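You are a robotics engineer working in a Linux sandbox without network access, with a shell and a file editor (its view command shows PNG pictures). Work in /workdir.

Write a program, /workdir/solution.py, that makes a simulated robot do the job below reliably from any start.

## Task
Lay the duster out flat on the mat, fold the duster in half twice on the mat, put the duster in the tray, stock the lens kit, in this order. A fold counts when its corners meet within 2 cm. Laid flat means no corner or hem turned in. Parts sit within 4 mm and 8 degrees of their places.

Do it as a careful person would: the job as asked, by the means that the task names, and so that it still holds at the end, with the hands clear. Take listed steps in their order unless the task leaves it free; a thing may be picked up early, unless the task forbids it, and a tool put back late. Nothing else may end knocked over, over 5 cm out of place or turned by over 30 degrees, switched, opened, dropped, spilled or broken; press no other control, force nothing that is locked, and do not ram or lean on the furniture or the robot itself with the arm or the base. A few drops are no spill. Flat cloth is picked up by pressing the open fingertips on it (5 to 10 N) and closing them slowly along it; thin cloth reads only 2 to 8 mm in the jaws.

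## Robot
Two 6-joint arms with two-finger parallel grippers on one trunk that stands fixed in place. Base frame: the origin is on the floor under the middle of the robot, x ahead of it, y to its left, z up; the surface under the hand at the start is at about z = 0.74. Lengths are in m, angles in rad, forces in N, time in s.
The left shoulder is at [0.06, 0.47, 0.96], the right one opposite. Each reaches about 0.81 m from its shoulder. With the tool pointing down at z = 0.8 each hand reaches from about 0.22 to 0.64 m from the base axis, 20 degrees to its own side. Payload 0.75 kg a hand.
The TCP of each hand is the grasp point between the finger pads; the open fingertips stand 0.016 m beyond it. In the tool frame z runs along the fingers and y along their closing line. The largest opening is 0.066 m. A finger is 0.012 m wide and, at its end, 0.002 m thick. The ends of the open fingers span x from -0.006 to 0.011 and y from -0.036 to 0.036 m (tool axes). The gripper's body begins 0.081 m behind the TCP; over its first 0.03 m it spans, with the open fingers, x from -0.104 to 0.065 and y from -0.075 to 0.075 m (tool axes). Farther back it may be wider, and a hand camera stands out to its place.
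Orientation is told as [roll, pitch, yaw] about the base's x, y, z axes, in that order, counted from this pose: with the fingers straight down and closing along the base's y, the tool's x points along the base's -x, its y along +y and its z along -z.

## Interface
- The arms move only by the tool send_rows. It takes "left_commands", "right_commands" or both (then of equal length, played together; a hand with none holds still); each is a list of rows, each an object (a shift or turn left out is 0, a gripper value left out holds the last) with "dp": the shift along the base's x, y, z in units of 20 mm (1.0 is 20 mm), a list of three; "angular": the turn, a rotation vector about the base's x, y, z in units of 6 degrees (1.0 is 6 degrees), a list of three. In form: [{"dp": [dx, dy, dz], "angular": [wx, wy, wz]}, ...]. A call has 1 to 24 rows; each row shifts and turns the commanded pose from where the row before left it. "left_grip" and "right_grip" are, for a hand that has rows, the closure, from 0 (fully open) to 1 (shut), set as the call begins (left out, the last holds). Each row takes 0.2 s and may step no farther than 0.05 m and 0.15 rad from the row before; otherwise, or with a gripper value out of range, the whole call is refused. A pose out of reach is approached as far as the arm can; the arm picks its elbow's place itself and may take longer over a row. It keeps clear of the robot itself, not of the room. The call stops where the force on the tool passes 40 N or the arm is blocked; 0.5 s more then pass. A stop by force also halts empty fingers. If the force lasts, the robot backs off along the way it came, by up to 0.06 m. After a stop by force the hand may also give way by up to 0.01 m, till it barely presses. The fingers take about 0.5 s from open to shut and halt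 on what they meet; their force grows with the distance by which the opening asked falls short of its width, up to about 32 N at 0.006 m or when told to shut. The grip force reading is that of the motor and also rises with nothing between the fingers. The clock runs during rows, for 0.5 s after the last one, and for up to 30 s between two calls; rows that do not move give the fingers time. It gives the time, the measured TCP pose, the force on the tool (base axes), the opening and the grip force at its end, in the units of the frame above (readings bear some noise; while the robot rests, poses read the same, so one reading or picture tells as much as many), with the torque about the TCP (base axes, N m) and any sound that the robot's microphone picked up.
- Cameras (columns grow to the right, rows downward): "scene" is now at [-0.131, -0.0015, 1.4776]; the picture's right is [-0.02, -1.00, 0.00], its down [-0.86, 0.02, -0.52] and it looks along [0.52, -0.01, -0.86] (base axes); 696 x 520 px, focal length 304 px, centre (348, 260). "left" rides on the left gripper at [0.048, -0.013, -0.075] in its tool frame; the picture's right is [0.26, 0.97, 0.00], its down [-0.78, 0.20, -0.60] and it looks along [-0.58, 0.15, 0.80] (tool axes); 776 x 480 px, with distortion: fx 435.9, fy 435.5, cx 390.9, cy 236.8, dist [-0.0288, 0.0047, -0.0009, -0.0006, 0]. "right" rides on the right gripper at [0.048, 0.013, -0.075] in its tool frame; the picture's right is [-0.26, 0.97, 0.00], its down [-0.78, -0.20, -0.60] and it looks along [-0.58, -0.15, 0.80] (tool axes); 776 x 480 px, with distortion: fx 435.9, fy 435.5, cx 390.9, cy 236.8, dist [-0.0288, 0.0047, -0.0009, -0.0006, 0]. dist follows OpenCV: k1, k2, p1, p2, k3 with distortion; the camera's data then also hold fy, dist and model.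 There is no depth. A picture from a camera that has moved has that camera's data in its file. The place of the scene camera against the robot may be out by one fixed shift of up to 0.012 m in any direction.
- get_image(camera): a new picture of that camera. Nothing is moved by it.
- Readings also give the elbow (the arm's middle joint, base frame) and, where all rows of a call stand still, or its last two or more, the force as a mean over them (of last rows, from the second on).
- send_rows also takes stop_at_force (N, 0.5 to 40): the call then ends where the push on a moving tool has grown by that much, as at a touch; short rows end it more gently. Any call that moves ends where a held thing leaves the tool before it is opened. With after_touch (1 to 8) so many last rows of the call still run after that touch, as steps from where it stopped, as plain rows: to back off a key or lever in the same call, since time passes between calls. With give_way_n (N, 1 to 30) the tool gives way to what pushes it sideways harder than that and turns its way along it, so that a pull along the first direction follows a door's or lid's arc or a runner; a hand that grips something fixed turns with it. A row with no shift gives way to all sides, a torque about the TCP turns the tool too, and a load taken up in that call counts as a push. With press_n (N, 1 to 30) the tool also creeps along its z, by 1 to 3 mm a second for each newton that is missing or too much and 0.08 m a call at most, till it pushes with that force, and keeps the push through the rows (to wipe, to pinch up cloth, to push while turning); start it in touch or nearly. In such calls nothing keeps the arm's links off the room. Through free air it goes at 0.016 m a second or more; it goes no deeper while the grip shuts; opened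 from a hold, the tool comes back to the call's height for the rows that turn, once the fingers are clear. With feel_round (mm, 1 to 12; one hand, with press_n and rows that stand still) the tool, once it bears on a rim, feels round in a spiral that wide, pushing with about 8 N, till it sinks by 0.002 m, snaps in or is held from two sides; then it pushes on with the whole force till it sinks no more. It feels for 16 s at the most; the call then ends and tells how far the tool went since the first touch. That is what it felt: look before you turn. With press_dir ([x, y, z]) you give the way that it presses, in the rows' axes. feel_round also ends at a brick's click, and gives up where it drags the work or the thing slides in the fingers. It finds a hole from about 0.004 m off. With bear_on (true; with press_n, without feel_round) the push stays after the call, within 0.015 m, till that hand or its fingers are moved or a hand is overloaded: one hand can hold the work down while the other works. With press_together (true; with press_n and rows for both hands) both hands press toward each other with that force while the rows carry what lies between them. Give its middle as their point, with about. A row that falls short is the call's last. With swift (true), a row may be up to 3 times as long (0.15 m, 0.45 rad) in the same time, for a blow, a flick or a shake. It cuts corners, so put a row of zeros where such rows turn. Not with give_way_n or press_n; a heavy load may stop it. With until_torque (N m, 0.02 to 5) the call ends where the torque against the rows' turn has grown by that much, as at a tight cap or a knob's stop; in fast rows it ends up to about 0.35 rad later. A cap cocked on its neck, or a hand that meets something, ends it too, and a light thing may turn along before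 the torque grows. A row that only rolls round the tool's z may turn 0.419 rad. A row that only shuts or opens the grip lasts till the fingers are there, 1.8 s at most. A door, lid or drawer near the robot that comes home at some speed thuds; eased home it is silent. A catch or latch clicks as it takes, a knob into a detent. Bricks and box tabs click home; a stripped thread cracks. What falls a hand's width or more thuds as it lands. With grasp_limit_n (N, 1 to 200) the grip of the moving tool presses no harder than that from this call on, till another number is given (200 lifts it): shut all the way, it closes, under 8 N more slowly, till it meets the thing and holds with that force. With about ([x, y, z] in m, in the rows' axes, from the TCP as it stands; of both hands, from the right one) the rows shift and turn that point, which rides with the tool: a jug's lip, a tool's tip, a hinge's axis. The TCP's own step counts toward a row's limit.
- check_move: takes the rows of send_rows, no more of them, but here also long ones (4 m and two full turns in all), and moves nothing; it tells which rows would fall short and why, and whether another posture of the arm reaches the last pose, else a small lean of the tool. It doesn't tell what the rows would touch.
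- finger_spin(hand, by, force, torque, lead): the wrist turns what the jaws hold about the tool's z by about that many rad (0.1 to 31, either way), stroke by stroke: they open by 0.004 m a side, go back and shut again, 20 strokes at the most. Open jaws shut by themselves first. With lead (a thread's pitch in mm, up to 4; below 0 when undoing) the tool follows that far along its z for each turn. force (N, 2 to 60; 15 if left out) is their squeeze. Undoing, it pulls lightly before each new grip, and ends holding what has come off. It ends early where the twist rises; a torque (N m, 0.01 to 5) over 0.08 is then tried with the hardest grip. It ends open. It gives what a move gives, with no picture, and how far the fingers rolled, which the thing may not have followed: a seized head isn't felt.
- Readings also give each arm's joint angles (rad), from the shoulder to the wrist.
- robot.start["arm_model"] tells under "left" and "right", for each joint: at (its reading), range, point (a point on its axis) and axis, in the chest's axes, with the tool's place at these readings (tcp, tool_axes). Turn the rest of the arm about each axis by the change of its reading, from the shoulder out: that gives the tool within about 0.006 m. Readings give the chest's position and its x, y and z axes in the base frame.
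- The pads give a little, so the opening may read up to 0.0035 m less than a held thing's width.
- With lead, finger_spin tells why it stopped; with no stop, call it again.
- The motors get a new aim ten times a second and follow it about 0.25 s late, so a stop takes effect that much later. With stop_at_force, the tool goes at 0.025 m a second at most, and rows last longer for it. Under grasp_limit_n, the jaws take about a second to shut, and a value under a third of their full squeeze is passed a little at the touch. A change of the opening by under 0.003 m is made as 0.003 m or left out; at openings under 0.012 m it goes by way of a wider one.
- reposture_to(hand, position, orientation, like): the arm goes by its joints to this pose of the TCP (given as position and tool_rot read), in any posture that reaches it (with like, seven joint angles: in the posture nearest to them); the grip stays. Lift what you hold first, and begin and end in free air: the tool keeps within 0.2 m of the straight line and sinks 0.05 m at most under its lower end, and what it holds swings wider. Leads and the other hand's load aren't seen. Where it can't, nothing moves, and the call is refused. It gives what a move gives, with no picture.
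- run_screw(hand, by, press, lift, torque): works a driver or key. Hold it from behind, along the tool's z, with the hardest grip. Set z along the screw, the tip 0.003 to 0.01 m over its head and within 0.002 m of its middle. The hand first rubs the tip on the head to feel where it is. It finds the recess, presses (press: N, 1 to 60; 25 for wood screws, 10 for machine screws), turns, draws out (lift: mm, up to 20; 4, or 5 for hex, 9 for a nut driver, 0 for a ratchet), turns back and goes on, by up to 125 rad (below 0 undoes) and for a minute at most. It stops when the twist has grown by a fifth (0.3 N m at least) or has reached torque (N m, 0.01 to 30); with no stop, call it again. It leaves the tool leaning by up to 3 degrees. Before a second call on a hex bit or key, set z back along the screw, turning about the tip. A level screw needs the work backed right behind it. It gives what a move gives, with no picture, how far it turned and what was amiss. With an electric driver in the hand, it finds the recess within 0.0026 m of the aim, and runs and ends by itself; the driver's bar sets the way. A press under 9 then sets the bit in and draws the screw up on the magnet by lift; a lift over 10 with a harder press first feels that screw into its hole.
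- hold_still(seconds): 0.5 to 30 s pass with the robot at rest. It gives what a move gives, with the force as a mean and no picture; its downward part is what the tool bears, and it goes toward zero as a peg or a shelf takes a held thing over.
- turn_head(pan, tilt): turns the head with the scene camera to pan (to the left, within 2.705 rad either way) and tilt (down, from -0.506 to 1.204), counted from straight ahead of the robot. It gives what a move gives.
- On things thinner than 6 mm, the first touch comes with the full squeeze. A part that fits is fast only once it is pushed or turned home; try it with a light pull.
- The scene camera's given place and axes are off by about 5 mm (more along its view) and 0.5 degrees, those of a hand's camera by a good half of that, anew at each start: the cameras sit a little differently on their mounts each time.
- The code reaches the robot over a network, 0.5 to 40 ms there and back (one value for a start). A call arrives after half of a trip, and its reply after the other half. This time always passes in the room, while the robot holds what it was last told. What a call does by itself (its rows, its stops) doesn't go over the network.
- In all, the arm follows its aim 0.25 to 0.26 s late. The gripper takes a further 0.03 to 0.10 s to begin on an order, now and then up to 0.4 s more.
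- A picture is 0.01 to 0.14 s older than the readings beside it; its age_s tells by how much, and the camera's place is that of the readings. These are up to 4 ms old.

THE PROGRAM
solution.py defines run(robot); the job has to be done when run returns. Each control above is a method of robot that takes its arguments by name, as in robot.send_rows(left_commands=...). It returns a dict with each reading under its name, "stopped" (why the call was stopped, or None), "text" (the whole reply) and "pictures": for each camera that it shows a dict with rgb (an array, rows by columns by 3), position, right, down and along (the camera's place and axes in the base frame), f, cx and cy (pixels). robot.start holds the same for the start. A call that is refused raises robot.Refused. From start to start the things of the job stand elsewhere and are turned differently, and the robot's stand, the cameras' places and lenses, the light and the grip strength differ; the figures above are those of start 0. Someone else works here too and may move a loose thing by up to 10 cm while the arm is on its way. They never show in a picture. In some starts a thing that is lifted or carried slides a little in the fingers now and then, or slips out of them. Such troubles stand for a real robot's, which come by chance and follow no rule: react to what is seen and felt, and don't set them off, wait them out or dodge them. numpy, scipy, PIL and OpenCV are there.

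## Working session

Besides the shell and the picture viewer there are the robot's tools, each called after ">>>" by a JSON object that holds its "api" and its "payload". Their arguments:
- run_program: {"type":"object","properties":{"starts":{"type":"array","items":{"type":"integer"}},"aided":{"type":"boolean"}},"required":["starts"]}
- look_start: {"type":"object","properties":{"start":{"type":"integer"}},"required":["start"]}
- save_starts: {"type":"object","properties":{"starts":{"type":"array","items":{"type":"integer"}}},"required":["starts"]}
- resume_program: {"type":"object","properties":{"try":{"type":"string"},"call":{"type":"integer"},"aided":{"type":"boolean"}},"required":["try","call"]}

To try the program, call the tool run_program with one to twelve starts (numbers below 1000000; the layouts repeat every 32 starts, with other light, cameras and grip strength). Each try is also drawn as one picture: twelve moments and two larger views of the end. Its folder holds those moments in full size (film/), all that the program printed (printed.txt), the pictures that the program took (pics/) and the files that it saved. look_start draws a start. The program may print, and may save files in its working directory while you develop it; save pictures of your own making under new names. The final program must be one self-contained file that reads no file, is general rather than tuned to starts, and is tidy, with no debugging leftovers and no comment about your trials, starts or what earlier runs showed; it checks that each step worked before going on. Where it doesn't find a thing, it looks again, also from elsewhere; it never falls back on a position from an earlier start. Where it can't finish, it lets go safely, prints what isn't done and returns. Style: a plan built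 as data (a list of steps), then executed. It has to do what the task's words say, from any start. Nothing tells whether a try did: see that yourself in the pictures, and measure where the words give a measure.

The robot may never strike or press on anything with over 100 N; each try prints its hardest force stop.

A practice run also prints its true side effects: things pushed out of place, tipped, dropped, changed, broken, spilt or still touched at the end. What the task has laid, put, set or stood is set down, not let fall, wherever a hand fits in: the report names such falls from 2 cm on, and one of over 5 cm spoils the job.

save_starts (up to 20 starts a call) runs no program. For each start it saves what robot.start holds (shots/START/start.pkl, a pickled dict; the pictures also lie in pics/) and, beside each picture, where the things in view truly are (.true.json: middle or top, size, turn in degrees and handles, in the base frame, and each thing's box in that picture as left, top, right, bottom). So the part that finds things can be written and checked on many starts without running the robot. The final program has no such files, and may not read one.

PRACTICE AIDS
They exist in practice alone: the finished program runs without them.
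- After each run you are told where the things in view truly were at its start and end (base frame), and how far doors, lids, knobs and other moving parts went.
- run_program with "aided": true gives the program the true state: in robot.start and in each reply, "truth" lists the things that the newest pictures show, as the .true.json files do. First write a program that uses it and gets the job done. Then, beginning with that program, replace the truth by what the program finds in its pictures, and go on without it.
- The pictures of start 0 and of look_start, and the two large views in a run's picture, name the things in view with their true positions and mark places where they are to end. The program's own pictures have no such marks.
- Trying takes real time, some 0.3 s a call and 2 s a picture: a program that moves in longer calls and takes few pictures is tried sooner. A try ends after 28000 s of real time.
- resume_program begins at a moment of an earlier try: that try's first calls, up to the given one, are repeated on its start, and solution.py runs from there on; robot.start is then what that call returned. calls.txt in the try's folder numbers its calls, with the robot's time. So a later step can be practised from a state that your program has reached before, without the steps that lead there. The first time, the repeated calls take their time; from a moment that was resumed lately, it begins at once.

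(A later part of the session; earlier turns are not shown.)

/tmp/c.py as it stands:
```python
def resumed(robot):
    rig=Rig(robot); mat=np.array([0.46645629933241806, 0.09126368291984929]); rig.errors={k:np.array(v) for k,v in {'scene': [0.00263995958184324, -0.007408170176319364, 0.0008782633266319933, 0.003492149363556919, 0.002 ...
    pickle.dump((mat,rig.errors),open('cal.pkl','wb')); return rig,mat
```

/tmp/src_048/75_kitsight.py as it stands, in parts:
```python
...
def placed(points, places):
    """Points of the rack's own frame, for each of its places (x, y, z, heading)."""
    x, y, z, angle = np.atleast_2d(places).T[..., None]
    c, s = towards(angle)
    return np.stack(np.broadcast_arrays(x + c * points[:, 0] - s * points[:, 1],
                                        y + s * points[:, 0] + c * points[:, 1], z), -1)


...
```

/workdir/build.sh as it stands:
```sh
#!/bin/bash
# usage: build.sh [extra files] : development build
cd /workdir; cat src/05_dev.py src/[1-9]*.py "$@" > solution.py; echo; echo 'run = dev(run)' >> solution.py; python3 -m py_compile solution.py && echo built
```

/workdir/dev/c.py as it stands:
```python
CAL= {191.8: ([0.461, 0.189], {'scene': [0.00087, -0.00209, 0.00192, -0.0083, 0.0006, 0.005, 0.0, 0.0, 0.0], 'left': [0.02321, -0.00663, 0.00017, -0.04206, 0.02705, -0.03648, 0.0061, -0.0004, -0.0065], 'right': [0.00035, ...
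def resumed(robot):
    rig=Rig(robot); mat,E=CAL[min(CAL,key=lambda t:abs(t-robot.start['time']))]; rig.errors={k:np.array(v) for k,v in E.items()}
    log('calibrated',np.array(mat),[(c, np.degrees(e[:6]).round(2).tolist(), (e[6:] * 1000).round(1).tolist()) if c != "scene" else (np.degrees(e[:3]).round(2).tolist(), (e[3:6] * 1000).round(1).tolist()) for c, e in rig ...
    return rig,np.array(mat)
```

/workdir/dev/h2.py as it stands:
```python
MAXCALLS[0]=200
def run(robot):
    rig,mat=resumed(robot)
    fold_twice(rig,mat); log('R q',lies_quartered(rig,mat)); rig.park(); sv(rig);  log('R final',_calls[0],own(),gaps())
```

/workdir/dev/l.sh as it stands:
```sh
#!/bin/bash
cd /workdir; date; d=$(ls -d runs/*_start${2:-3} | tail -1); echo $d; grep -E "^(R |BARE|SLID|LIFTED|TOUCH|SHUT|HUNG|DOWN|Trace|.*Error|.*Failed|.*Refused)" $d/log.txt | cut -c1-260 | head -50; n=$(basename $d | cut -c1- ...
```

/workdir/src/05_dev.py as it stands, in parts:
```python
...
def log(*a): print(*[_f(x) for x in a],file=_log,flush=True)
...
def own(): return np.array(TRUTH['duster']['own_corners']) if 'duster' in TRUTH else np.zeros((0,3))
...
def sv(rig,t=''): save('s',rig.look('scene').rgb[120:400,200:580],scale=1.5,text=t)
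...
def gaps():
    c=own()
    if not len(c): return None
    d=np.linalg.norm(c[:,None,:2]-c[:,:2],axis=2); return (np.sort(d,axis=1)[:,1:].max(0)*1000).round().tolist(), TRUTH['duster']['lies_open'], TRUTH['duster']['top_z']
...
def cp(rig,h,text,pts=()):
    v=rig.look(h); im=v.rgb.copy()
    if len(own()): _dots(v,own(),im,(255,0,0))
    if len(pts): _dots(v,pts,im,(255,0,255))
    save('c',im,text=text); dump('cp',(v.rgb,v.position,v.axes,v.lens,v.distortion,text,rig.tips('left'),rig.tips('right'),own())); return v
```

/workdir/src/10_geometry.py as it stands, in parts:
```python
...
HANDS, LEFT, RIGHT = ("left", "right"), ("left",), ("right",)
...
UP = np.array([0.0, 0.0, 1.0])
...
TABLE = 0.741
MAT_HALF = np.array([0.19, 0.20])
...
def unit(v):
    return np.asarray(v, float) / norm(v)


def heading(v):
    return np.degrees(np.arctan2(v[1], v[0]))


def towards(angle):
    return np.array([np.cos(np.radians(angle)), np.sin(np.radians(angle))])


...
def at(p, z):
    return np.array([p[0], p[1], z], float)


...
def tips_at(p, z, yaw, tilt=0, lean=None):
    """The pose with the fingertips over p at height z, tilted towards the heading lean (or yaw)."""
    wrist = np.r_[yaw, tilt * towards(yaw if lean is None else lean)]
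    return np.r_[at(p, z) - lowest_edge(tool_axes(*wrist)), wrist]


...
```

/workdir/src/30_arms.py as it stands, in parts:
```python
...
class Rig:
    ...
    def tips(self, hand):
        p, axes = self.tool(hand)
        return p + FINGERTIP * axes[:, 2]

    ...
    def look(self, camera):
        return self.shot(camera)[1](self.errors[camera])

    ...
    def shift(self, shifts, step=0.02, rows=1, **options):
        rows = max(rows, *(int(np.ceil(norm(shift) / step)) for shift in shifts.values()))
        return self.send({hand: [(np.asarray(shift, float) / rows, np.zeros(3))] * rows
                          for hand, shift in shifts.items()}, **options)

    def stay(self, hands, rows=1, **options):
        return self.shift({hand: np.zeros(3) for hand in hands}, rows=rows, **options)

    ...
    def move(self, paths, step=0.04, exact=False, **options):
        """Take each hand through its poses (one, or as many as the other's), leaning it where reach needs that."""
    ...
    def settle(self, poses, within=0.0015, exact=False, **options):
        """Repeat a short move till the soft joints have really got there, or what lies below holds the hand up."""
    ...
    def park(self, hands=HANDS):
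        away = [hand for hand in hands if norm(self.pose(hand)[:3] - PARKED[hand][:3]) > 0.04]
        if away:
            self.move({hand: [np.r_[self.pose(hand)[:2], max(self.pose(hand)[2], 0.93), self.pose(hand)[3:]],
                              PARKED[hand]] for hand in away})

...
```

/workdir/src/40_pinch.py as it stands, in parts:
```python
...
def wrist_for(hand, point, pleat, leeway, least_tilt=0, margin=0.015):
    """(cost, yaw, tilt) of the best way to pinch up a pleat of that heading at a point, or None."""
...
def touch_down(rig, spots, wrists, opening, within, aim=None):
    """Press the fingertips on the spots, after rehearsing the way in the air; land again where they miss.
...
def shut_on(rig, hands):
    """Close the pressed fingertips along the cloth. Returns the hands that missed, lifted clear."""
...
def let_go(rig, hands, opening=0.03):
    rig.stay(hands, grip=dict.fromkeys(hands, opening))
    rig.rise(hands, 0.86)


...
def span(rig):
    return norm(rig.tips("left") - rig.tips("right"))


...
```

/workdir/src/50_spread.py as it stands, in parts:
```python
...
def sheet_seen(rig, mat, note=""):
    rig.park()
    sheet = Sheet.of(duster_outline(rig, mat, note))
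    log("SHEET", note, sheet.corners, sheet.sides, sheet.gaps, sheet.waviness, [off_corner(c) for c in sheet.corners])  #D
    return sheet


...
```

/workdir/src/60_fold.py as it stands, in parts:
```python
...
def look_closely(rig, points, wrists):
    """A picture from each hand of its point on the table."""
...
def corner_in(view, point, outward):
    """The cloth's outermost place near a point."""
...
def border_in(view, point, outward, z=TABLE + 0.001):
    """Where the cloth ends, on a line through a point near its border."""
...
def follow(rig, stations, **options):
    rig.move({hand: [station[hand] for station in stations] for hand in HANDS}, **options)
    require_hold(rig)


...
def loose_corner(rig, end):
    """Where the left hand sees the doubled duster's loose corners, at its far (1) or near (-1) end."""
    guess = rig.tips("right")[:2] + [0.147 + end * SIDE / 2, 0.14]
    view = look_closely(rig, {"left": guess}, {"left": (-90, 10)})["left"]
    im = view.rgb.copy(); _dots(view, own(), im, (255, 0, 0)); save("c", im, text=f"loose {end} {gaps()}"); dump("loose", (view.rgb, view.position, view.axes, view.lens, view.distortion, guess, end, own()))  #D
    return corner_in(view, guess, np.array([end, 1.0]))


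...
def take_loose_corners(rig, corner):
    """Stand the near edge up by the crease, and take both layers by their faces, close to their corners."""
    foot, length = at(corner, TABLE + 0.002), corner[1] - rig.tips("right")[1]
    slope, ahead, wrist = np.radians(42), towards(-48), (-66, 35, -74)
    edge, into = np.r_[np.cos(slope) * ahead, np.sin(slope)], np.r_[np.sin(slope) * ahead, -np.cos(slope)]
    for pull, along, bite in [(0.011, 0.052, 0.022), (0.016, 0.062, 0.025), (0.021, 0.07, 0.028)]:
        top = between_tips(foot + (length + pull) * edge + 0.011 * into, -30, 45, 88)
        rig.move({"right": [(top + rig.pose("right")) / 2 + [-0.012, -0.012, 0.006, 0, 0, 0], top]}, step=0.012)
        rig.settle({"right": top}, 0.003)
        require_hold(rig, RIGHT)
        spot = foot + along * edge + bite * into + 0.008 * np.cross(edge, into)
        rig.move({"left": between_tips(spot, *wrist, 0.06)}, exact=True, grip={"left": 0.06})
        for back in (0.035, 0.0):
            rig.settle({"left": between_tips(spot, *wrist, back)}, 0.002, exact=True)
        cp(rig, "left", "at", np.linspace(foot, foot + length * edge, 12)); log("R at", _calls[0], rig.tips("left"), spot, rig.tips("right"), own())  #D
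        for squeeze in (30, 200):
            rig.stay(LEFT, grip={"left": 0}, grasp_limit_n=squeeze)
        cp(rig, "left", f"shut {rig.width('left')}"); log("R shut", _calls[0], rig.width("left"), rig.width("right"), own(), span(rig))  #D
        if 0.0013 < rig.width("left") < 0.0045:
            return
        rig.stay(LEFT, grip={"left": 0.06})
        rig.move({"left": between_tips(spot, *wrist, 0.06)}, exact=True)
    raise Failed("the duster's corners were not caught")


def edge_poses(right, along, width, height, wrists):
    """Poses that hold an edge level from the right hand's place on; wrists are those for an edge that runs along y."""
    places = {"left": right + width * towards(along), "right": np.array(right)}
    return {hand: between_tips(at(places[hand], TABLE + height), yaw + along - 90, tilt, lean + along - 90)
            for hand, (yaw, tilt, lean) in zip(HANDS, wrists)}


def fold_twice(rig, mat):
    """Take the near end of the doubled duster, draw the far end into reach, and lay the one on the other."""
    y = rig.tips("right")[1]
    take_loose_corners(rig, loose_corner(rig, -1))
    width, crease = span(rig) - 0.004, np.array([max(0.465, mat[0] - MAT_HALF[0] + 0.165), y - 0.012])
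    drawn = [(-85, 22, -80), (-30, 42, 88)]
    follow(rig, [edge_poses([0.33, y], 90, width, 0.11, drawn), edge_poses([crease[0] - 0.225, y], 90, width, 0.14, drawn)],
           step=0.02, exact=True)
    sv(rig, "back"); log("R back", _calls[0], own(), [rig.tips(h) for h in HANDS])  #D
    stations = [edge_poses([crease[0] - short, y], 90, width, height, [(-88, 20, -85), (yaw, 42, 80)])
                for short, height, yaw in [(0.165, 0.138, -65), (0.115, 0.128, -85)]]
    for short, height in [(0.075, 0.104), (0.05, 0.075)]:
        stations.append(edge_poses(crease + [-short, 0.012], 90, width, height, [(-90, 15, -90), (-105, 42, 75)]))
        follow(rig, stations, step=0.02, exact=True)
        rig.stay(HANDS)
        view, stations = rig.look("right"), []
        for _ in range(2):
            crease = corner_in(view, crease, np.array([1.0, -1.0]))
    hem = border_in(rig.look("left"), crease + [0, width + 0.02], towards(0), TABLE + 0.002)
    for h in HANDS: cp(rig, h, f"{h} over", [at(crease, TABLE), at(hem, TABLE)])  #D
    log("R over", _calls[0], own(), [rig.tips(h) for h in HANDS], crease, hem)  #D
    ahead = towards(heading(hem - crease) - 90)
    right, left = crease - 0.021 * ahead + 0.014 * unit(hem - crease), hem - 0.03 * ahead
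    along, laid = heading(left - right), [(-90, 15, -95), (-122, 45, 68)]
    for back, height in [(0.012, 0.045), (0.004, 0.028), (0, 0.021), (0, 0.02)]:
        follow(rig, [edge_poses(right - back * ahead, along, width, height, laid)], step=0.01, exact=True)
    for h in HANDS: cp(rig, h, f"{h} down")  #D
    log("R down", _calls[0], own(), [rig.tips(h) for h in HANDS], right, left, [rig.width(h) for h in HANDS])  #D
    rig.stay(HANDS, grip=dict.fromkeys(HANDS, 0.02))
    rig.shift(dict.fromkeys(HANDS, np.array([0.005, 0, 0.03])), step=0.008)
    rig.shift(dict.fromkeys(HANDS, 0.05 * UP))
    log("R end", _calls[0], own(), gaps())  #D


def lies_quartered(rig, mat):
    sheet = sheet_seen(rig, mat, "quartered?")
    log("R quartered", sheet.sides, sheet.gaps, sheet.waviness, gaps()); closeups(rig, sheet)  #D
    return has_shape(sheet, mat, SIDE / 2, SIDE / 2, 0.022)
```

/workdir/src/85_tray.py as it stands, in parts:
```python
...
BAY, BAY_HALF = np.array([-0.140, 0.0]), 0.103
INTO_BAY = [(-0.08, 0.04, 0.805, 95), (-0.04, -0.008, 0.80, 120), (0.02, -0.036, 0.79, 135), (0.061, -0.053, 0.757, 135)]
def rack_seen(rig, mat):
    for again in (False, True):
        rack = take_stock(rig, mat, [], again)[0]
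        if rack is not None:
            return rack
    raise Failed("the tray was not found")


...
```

View /workdir/pics/a.png

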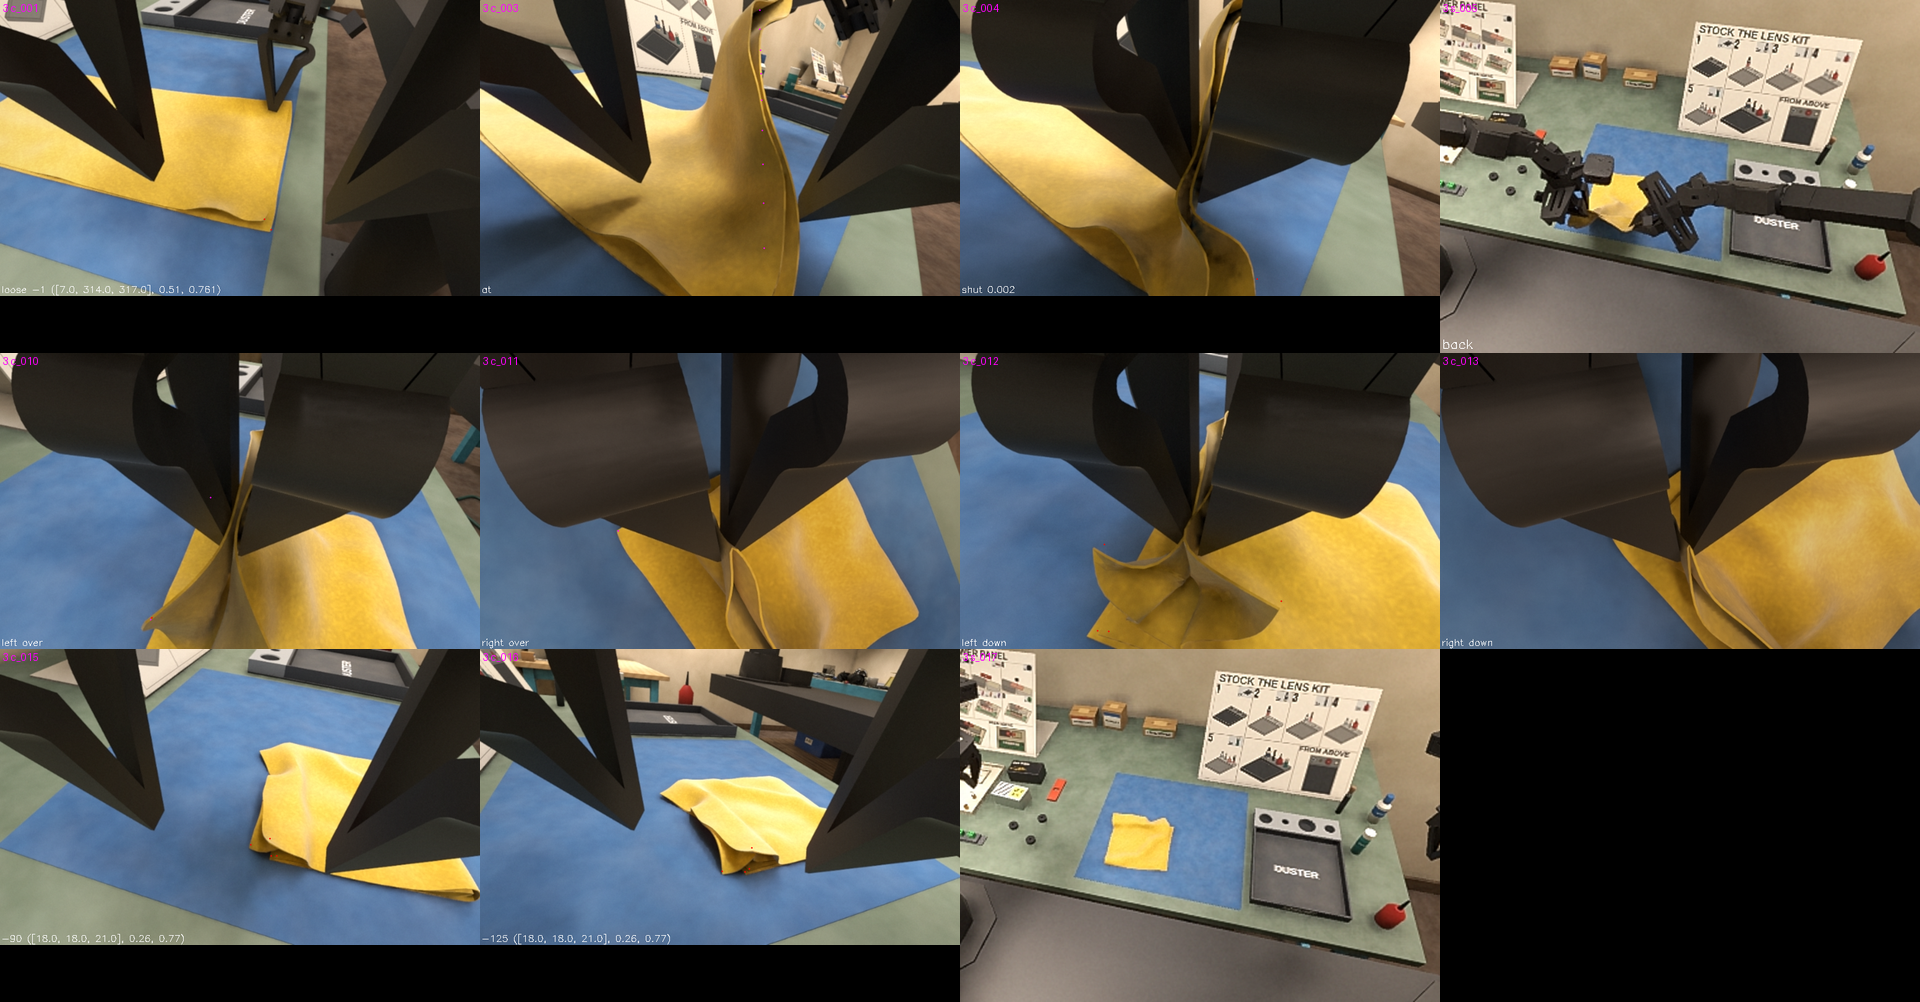

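```bash
cd /workdir; python3 - <<'E'
s=open('src/60_fold.py').read()
s=s.replace('0.008 * np.cross(edge, into)','0.002 * np.cross(edge, into)')
s=s.replace('(-66, 35, -74)','(-68, 43, -78)')
s=s.replace('drawn = [(-85, 22, -80), (-30, 42, 88)]','drawn = [(-85, 10, -80), (-35, 52, 88)]')
s=s.replace('[(-88, 20, -85), (yaw, 42, 80)]','[(-88, 8, -90), (yaw, 52, 80)]')
s=s.replace('[(-90, 15, -90), (-105, 42, 75)]','[(-90, 10, -140), (-105, 52, 75)]')
s=s.replace('[(-90, 15, -95), (-122, 45, 68)]','[(-90, 32, -170), (-122, 50, 68)]')
s=s.replace('hem - 0.03 * ahead','hem - 0.029 * ahead')
s=s.replace('[(0.012, 0.045), (0.004, 0.028), (0, 0.021), (0, 0.02)]','[(0.018, 0.04), (0.008, 0.025), (0, 0.02), (0, 0.019)]')
s=s.replace('''    rig.shift(dict.fromkeys(HANDS, np.array([0.005, 0, 0.03])), step=0.008)
''','''    rig.shift({"left": np.array([0.025, 0, 0.02]), "right": np.array([0.005, 0, 0.03])}, step=0.008)
''')
open('src/60_fold.py','w').write(s)
E
./build.sh /tmp/c.py dev/h2.py
```

```text
built
```

>>> {"api": "resume_program", "payload": {"try": "116_start3", "call": 170, "aided": true}}

```text
start 3: the program ran to its end; ended at 276 s after 48 calls; force stops 0; side effects: none; picture: runs/122_start3/film.png
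truly, at the start (base frame, m): duster middle [0.411, 0.043, 0.76], its own corners [[0.383, 0.104, 0.741], [0.418, 0.064, 0.759], [0.461, -0.078, 0.742], [0.361, 0.016, 0.746]], 20% lying open; mat top [0.463, 0.089, 0.741], turned -90.0 degrees; tray top [0.403, -0.236, 0.744], turned -90.0 degrees; lens spray bottle middle [0.622, -0.447, 0.788], turned 27.0 degrees; lens brush middle [0.629, -0.357, 0.79], turned -71.0 degrees; air blower middle [0.317, -0.422, 0.79], turned -60.0 degrees; swab tube middle [0.501, -0.386, 0.78], turned 1.0 degrees; tray middle [0.435, -0.236, 0.752], turned -90.0 degrees
truly, at the end (base frame, m): duster middle [0.405, 0.169, 0.744], its own corners [[0.467, 0.238, 0.742], [0.462, 0.237, 0.743], [0.477, 0.26, 0.741], [0.467, 0.261, 0.756]], 28% lying open; mat top [0.463, 0.089, 0.741], turned -90.0 degrees; tray top [0.403, -0.236, 0.744], turned -90.0 degrees; lens spray bottle middle [0.622, -0.447, 0.788], turned 27.0 degrees; lens brush middle [0.629, -0.357, 0.79], turned -71.0 degrees; air blower middle [0.317, -0.422, 0.79], turned -60.0 degrees; swab tube middle [0.501, -0.386, 0.78], turned 1.0 degrees; thumb nut middle [0.348, 0.434, 0.747], turned -90.0 degrees; screw terminal middle [0.323, 0.584, 0.756], turned -90.0 degrees; thumb nut middle [0.383, 0.499, 0.747], turned -90.0 degrees; screw terminal middle [0.323, 0.616, 0.756], turned -90.0 degrees; thumb nut middle [0.423, 0.434, 0.747], turned -90.0 degrees; supply module middle [0.473, 0.544, 0.761], turned -95.0 degrees; tray middle [0.435, -0.236, 0.752], turned -90.0 degrees; clamp bar middle [0.538, 0.439, 0.744], turned 0.0 degrees; backup battery middle [0.573, 0.544, 0.761], turned -86.0 degrees
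```

```bash
cd /workdir; dev/l.sh c,s 3 4 480;  tail -1 $(ls -d runs/*_start3 | tail -1)/calls.txt; grep -E "SHORT" $(ls -d runs/*_start3 | tail -1)/log.txt | cut -c1-400
```

```text
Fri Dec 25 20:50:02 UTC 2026
runs/122_start3
R at 12 [0.313, 0.192, 0.762] [0.314, 0.193, 0.761] [0.36, 0.141, 0.837] [[0.593, 0.231, 0.743], [0.59, 0.23, 0.744], [0.284, 0.226, 0.75], [0.277, 0.222, 0.748]]
R shut 15 0.0018 0.0022 [[0.593, 0.231, 0.743], [0.59, 0.23, 0.744], [0.289, 0.228, 0.751], [0.282, 0.217, 0.751]] 0.1028
R back 17 [[0.467, 0.238, 0.743], [0.462, 0.237, 0.743], [0.248, 0.229, 0.902], [0.225, 0.229, 0.895]] [[0.242, 0.184, 0.877], [0.243, 0.089, 0.875]]
R over 26 [[0.467, 0.238, 0.743], [0.462, 0.237, 0.744], [0.444, 0.243, 0.836], [0.416, 0.245, 0.837]] [[0.428, 0.202, 0.815], [0.429, 0.104, 0.815]] [0.477, 0.103] [0.468, 0.222]
R down 32 [[0.467, 0.238, 0.743], [0.462, 0.237, 0.744], [0.466, 0.25, 0.767], [0.444, 0.259, 0.78]] [[0.441, 0.213, 0.759], [0.457, 0.117, 0.761]] [0.455, 0.115] [0.439, 0.22] [0.0018, 0.0023]
R end 35 [[0.467, 0.238, 0.742], [0.462, 0.237, 0.743], [0.477, 0.26, 0.741], [0.467, 0.261, 0.756]] [[10.0, 25.0, 27.0], 0.28, 0.757]
R quartered [0.184, 0.172, 0.155, 0.16] [0.006, 0.027, 0.005, 0.004] 0.0205 [[10.0, 25.0, 27.0], 0.28, 0.757]
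R q False
R final 48 [[0.467, 0.238, 0.742], [0.462, 0.237, 0.743], [0.477, 0.26, 0.741], [0.467, 0.261, 0.756]] [[10.0, 25.0, 27.0], 0.28, 0.757]
(1920, 1002)
218 275.6 s get_image
```

View /workdir/pics/a.png

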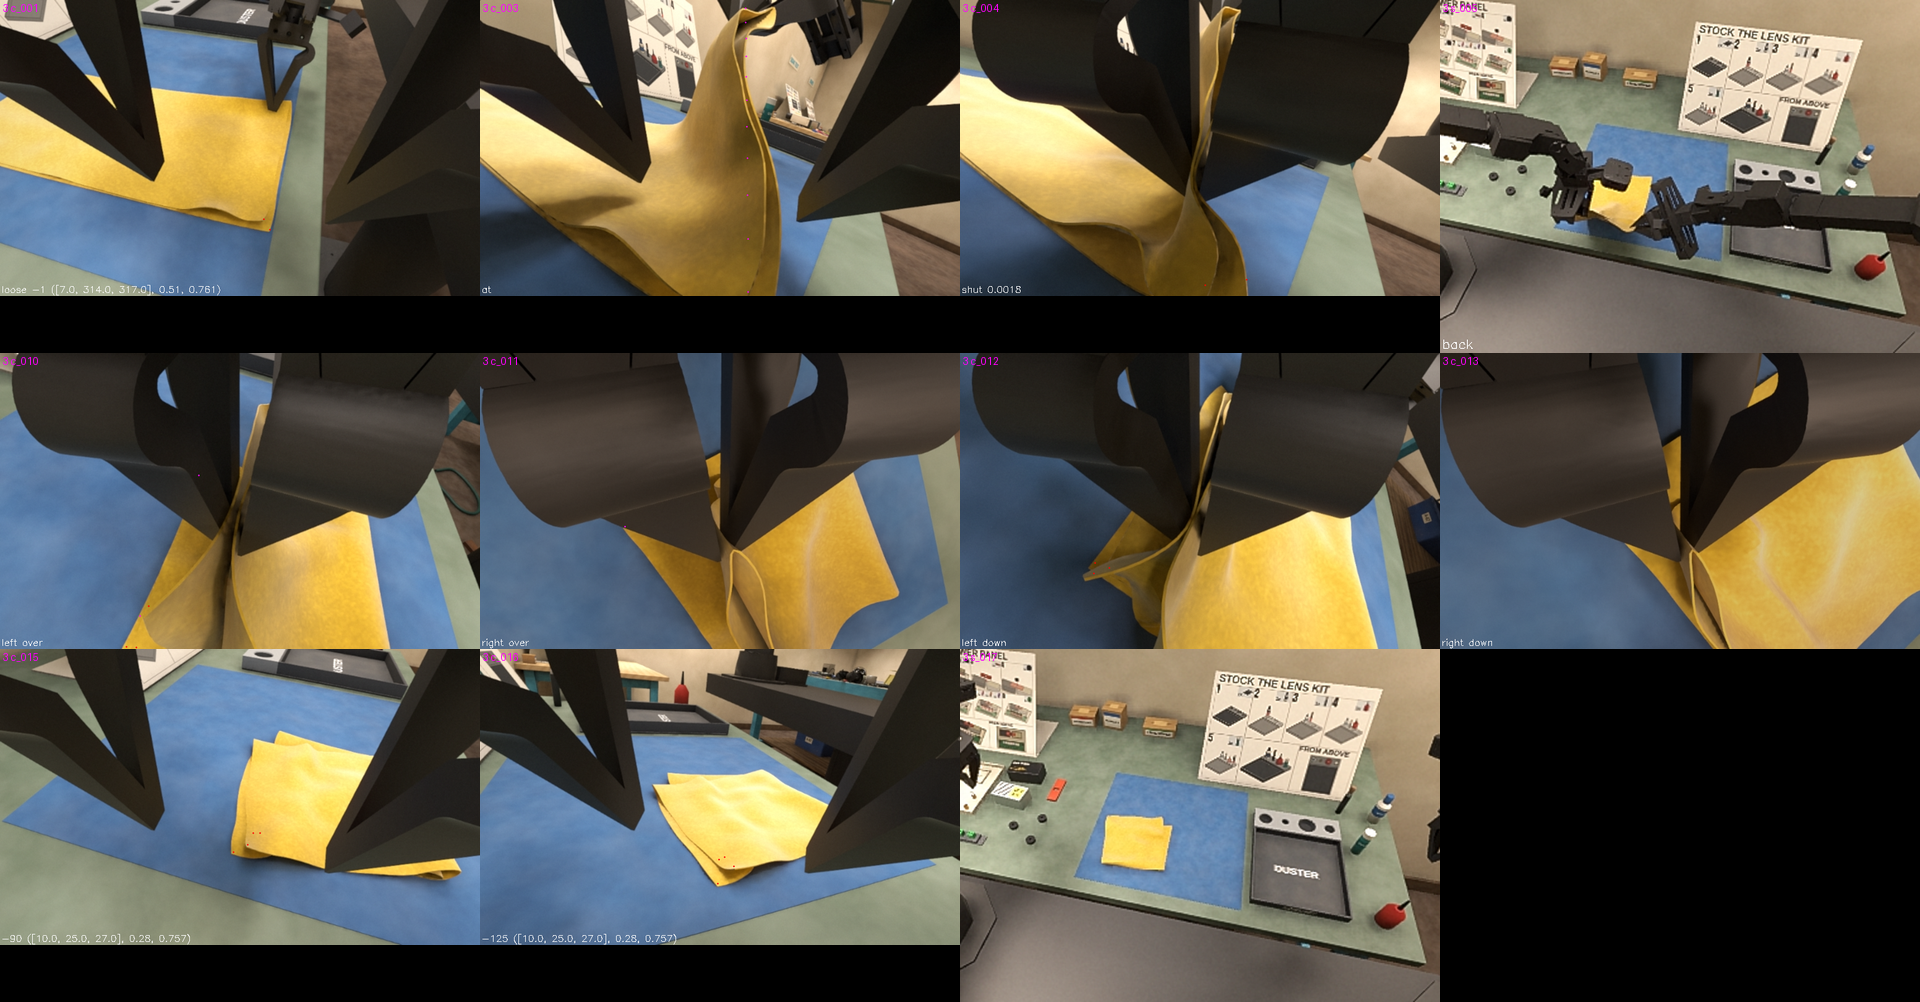

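```bash
cd /workdir; python3 - <<'E'
s=open('src/60_fold.py').read()
i=s.index('def fold_twice'); j=s.index('def lies_quartered')
s=s[:i]+'''def fold_twice(rig, mat):
    """Take the near end of the doubled duster, draw the far end into reach, and lay the one on the other."""
    corner, y = loose_corner(rig, -1), rig.tips("right")[1]
    length = corner[1] - y
    take_loose_corners(rig, corner)
    width, far = span(rig) - 0.004, np.array([max(0.468, mat[0] - MAT_HALF[0] + 0.168), corner[1] + 0.005])

    def carry(course):
        follow(rig, [edge_poses([far[0] - short, y], 90, width, height, (left, (right_yaw, 52, 80)))
                     for short, height, left, right_yaw in course], step=0.02, exact=True)
        rig.stay(HANDS)

    carry([(far[0] - 0.33, 0.11, (-85, 10, -80), -35), (0.228, 0.14, (-85, 10, -80), -35),
           (0.17, 0.138, (-80, 8, -90), -65), (0.13, 0.131, (-72, 8, -90), -80)])
    view = rig.look("left")
    for _ in range(2):
        far = corner_in(view, far, np.array([1.0, 1.0]))
    cp(rig, "left", "far", [at(far, TABLE)]); log("R far", _calls[0], own(), [rig.tips(h) for h in HANDS], far)  #D
    y = far[1] - length - 0.002
    carry([(0.09, 0.113, (-85, 8, -110), -95), (0.055, 0.078, (-90, 12, -140), -108)])
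    end = border_in(rig.look("right"), np.array([far[0], y + 0.035]), towards(0), TABLE + 0.003)
    cp(rig, "right", "end", [at(end, TABLE)]); log("R over", _calls[0], own(), [rig.tips(h) for h in HANDS], end)  #D
    ahead, aside = towards(heading(far - end) - 90), unit(far - end)
    right = far - (length + 0.002) * aside - 0.022 * ahead
    along = heading(width * aside - 0.01 * ahead)
    for back, height in [(0.018, 0.04), (0.008, 0.025), (0, 0.02), (0, 0.019)]:
        follow(rig, [edge_poses(right - back * ahead, along, width, height, [(-90, 32, -170), (-122, 50, 68)])],
               step=0.01, exact=True)
    for h in HANDS: cp(rig, h, f"{h} down")  #D
    log("R down", _calls[0], own(), [rig.tips(h) for h in HANDS], right, [rig.width(h) for h in HANDS])  #D
    rig.stay(HANDS, grip=dict.fromkeys(HANDS, 0.02))
    rig.shift({"left": np.array([0.025, 0, 0.02]), "right": np.array([0.005, 0, 0.03])}, step=0.008)
    rig.shift(dict.fromkeys(HANDS, 0.05 * UP))
    log("R end", _calls[0], own(), gaps())  #D


'''+s[j:]
open('src/60_fold.py','w').write(s)
E
./build.sh /tmp/c.py dev/h2.py
```

```text
built
```

>>> {"api": "resume_program", "payload": {"try": "116_start3", "call": 170, "aided": true}}

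```text
start 3: the program ran to its end; ended at 276 s after 45 calls; force stops 0; side effects: none; picture: runs/123_start3/film.png
truly, at the start (base frame, m): duster middle [0.411, 0.043, 0.76], its own corners [[0.383, 0.104, 0.741], [0.418, 0.064, 0.759], [0.461, -0.078, 0.742], [0.361, 0.016, 0.746]], 20% lying open; mat top [0.463, 0.089, 0.741], turned -90.0 degrees; tray top [0.403, -0.236, 0.744], turned -90.0 degrees; lens spray bottle middle [0.622, -0.447, 0.788], turned 27.0 degrees; lens brush middle [0.629, -0.357, 0.79], turned -71.0 degrees; air blower middle [0.317, -0.422, 0.79], turned -60.0 degrees; swab tube middle [0.501, -0.386, 0.78], turned 1.0 degrees; tray middle [0.435, -0.236, 0.752], turned -90.0 degrees
truly, at the end (base frame, m): duster middle [0.408, 0.159, 0.744], its own corners [[0.476, 0.237, 0.743], [0.471, 0.236, 0.743], [0.484, 0.229, 0.756], [0.479, 0.229, 0.764]], 26% lying open; mat top [0.463, 0.089, 0.741], turned -90.0 degrees; tray top [0.403, -0.236, 0.744], turned -90.0 degrees; lens spray bottle middle [0.622, -0.447, 0.788], turned 27.0 degrees; lens brush middle [0.629, -0.357, 0.79], turned -71.0 degrees; air blower middle [0.317, -0.422, 0.79], turned -60.0 degrees; swab tube middle [0.501, -0.386, 0.78], turned 1.0 degrees; thumb nut middle [0.348, 0.434, 0.747], turned -90.0 degrees; screw terminal middle [0.323, 0.584, 0.756], turned -90.0 degrees; thumb nut middle [0.383, 0.499, 0.747], turned -90.0 degrees; screw terminal middle [0.323, 0.616, 0.756], turned -90.0 degrees; thumb nut middle [0.423, 0.434, 0.747], turned -90.0 degrees; supply module middle [0.473, 0.544, 0.761], turned -95.0 degrees; tray middle [0.435, -0.236, 0.752], turned -90.0 degrees; clamp bar middle [0.538, 0.439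, 0.744], turned 0.0 degrees; backup battery middle [0.573, 0.544, 0.761], turned -86.0 degrees
```

```bash
cd /workdir; dev/l.sh c,s 3 4 480;  tail -1 $(ls -d runs/*_start3 | tail -1)/calls.txt; grep -E "SHORT" $(ls -d runs/*_start3 | tail -1)/log.txt | cut -c1-400
```

```text
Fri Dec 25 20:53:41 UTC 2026
runs/123_start3
R at 12 [0.314, 0.193, 0.762] [0.314, 0.194, 0.761] [0.359, 0.139, 0.834] [[0.593, 0.231, 0.743], [0.59, 0.23, 0.744], [0.284, 0.225, 0.749], [0.277, 0.22, 0.745]]
R shut 15 0.002 0.0022 [[0.593, 0.231, 0.743], [0.59, 0.23, 0.744], [0.288, 0.226, 0.75], [0.282, 0.215, 0.751]] 0.1004
R far 19 [[0.476, 0.237, 0.743], [0.471, 0.235, 0.744], [0.319, 0.227, 0.889], [0.308, 0.224, 0.885]] [[0.334, 0.183, 0.869], [0.336, 0.088, 0.872]] [0.479, 0.239]
R over 23 [[0.476, 0.237, 0.743], [0.471, 0.235, 0.744], [0.438, 0.233, 0.834], [0.412, 0.235, 0.834]] [[0.424, 0.189, 0.818], [0.423, 0.095, 0.818]] [0.483, 0.129]
R down 29 [[0.476, 0.237, 0.743], [0.472, 0.235, 0.743], [0.47, 0.229, 0.769], [0.437, 0.226, 0.788]] [[0.449, 0.188, 0.76], [0.462, 0.094, 0.759]] [0.463, 0.093] [0.002, 0.0024]
R end 32 [[0.476, 0.237, 0.743], [0.471, 0.236, 0.743], [0.484, 0.229, 0.756], [0.479, 0.229, 0.764]] [[5.0, 11.0, 15.0], 0.26, 0.764]
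R quartered [0.156, 0.159, 0.159, 0.153] [0.001, 0.005, 0.004, 0.002] 0.0088 [[5.0, 11.0, 15.0], 0.26, 0.764]
R q True
R final 45 [[0.476, 0.237, 0.743], [0.471, 0.236, 0.743], [0.484, 0.229, 0.756], [0.479, 0.229, 0.764]] [[5.0, 11.0, 15.0], 0.26, 0.764]
(1920, 945)
215 275.5 s get_image
```

View /workdir/pics/a.png

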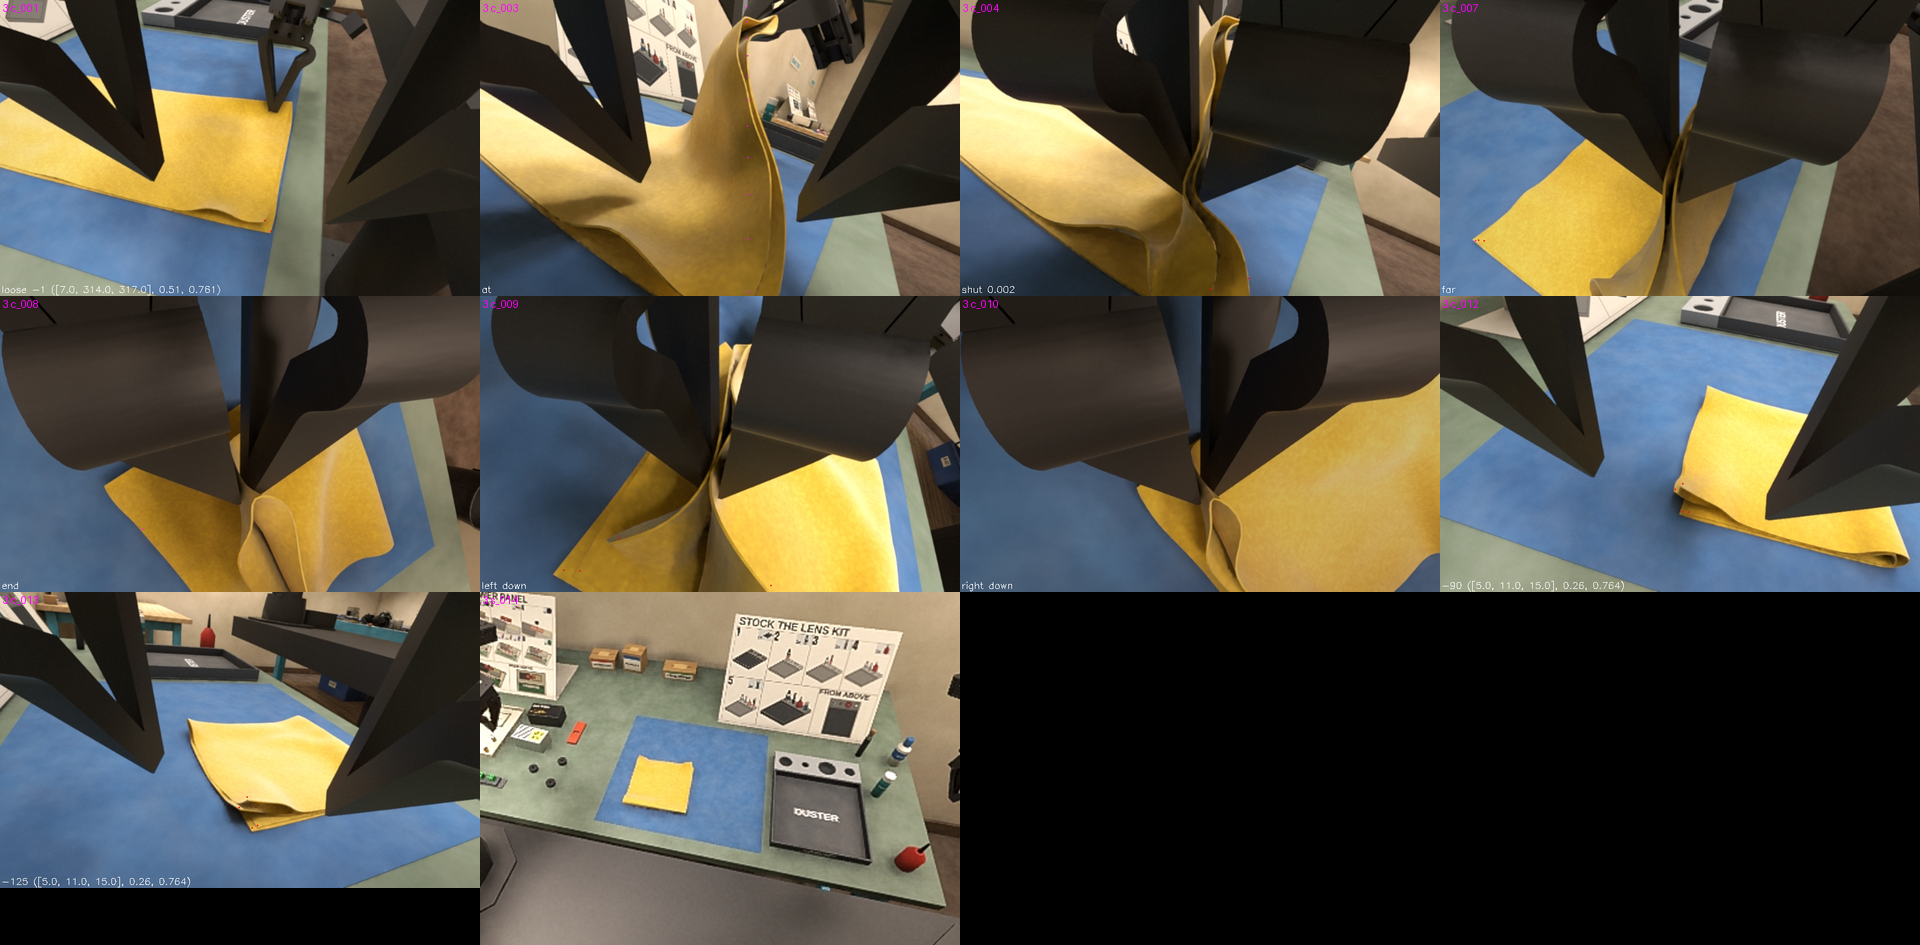

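```bash
cd /workdir; python3 - <<'E'
s=open('src/60_fold.py').read()
s=s.replace('y = far[1] - length - 0.002','y = far[1] - length')
s=s.replace('right = far - (length + 0.002) * aside - 0.022 * ahead','right = far - length * aside - 0.024 * ahead')
s=s.replace('width * aside - 0.01 * ahead','width * aside - 0.013 * ahead')
open('src/60_fold.py','w').write(s)
E
cat > dev/h3.py <<'E'
MAXCALLS[0]=200
def rel():
    c=own(); return ((c-c[0])*1000).round().astype(int).tolist()[1:], c[0], gaps()
def pat(rig,c):
    p=c-[0.022,0.022]
    rig.move({'left':[tips_at(p,TABLE+h,-135,10,-45) for h in (0.08,0.03)]},grip={'left':0.02})
    rig.settle({'left':tips_at(p,TABLE+0.02,-135,10,-45)},0.003)
    rig.stay(LEFT,rows=10,press_n=3,press_dir=[0,0,-1]); cp(rig,'left','pat'); log('R pat',rig.tips('left'),rel())
    rig.shift({'left':0.06*UP}); cp(rig,'left','patted'); log('R patted',rel())
def run(robot):
    rig,mat=resumed(robot)
    sheet=sheet_seen(rig,mat); log('R start',rel()); pat(rig,sheet.corners[0])
    rack = rack_seen(rig, mat)
    sheet = sheet_seen(rig, mat, "twice")
    inward = unit(sheet.corners[0] - sheet.corners[2])
    reach = wrist_for("right", sheet.corners[2] + 0.025 * inward, heading(inward), 0)
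    wrists = {"right": reach[1:]}
    corner = corner_in(look_closely(rig, {"right": sheet.corners[2]}, wrists)["right"], sheet.corners[2], -inward)
    touch_down(rig, {"right": corner + 0.015 * inward}, wrists, 0.062, {"right": (0.003, 0.004)})
    shut_on(rig, RIGHT); log('R taken',rig.width('right'),rel()); sv(rig)
    start = rig.tips("right")[:2]
    poses = [tips_at(start - 0.007 * inward, 0.785, *reach[1:]), tips_at(start - [0.02, 0.05], 0.80, reach[1] + 20)]
    poses += [tips_at(placed(BAY + [[x, y]], rack)[0, 0], z, rack[3] + yaw) for x, y, z, yaw in INTO_BAY]
    for p in poses:
        rig.move({"right": p}, step=0.015); sv(rig); log('R drag',rel())
    rig.move({"right": poses[-1]})
    let_go(rig, RIGHT, 0.02); rig.park(); sv(rig); log('R final',rel())
E
./build.sh /tmp/c.py dev/h3.py
```

```text
built
```

>>> {"api": "resume_program", "payload": {"try": "123_start3", "call": 215, "aided": true}}

```text
start 3: the program ran to its end; ended at 339 s after 43 calls; force stops 0; side effects: none; picture: runs/124_start3/film.png
truly, at the start (base frame, m): duster middle [0.411, 0.043, 0.76], its own corners [[0.383, 0.104, 0.741], [0.418, 0.064, 0.759], [0.461, -0.078, 0.742], [0.361, 0.016, 0.746]], 20% lying open; mat top [0.463, 0.089, 0.741], turned -90.0 degrees; tray top [0.403, -0.236, 0.744], turned -90.0 degrees; lens spray bottle middle [0.622, -0.447, 0.788], turned 27.0 degrees; lens brush middle [0.629, -0.357, 0.79], turned -71.0 degrees; air blower middle [0.317, -0.422, 0.79], turned -60.0 degrees; swab tube middle [0.501, -0.386, 0.78], turned 1.0 degrees; tray middle [0.435, -0.236, 0.752], turned -90.0 degrees
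truly, at the end (base frame, m): duster middle [0.4, -0.242, 0.749], its own corners [[0.319, -0.177, 0.745], [0.32, -0.179, 0.746], [0.322, -0.17, 0.745], [0.316, -0.185, 0.754]], 25% lying open; mat top [0.463, 0.089, 0.741], turned -90.0 degrees; tray top [0.403, -0.236, 0.744], turned -90.0 degrees; lens spray bottle middle [0.622, -0.447, 0.788], turned 27.0 degrees; lens brush middle [0.629, -0.357, 0.79], turned -71.0 degrees; air blower middle [0.317, -0.422, 0.79], turned -60.0 degrees; swab tube middle [0.501, -0.386, 0.78], turned 1.0 degrees; thumb nut middle [0.348, 0.434, 0.747], turned -90.0 degrees; screw terminal middle [0.323, 0.584, 0.756], turned -90.0 degrees; thumb nut middle [0.383, 0.499, 0.747], turned -90.0 degrees; thumb nut middle [0.423, 0.434, 0.747], turned -90.0 degrees; screw terminal middle [0.323, 0.616, 0.756], turned -90.0 degrees; supply module middle [0.473, 0.544, 0.761], turned -95.0 degrees; tray middle [0.435, -0.236, 0.752], turned -90.0 degrees; clamp bar middle [0.538, 0.439, 0.744], turned 0.0 degrees; backup battery middle [0.573, 0.544, 0.761], turned -86.0 degrees
```

```bash
cd /workdir; dev/l.sh c,s,h 3 5 384;  grep -E "SHORT" $(ls -d runs/*_start3 | tail -1)/log.txt | cut -c1-400
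```

```text
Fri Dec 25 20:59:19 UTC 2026
runs/124_start3
R start [[[-5, -1, 0], [8, -8, 13], [3, -8, 21]], [0.476, 0.237, 0.743], [[5.0, 11.0, 15.0], 0.26, 0.764]]
R pat [0.465, 0.216, 0.747] [[[-5, -1, 1], [9, -7, 6], [4, -5, 10]], [0.476, 0.237, 0.741], [[5.0, 11.0, 15.0], 0.26, 0.76]]
R patted [[[-5, -1, 1], [10, -7, -1], [4, -3, 11]], [0.476, 0.237, 0.742], [[7.0, 12.0, 16.0], 0.26, 0.76]]
TOUCH ['right', [2.9, -1.0], [-0.0, -0.0, -0.4], [-3.3, -8.7, 8.1]]
SHUT 25 right 0.0023 12.8 [0.347, 0.105, 0.749] 3.5 [[0.472, 0.233, 0.741], [0.467, 0.232, 0.742], [0.479, 0.225, 0.743], [0.464, 0.229, 0.75]]
R taken 0.0023 [[[-5, -1, 1], [7, -8, 2], [-8, -4, 9]], [0.472, 0.233, 0.741], [[11.0, 14.0, 16.0], 0.23, 0.78]]
R drag [[[-4, -1, 1], [8, -7, 2], [-7, -3, 8]], [0.466, 0.232, 0.741], [[11.0, 13.0, 16.0], 0.22, 0.799]]
R drag [[[-4, -2, 1], [9, -7, 2], [-6, -1, 8]], [0.434, 0.19, 0.741], [[11.0, 14.0, 16.0], 0.19, 0.841]]
R drag [[[-3, -4, 1], [9, 1, 1], [-6, -3, 8]], [0.341, -0.025, 0.741], [[9.0, 13.0, 16.0], 0.2, 0.841]]
R drag [[[-2, -4, 3], [5, 2, 0], [-7, -2, 12]], [0.312, -0.082, 0.741], [[5.0, 9.0, 13.0], 0.21, 0.833]]
R drag [[[0, -2, 1], [4, 6, 0], [-6, -7, 8]], [0.313, -0.14, 0.745], [[8.0, 9.0, 16.0], 0.22, 0.82]]
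R drag [[[0, -2, 1], [2, 7, 0], [-3, -8, 9]], [0.319, -0.176, 0.745], [[7.0, 9.0, 16.0], 0.23, 0.786]]
R final [[[1, -2, 1], [3, 7, 0], [-3, -8, 9]], [0.319, -0.177, 0.745], [[8.0, 9.0, 16.0], 0.25, 0.783]]
(1920, 906)
```

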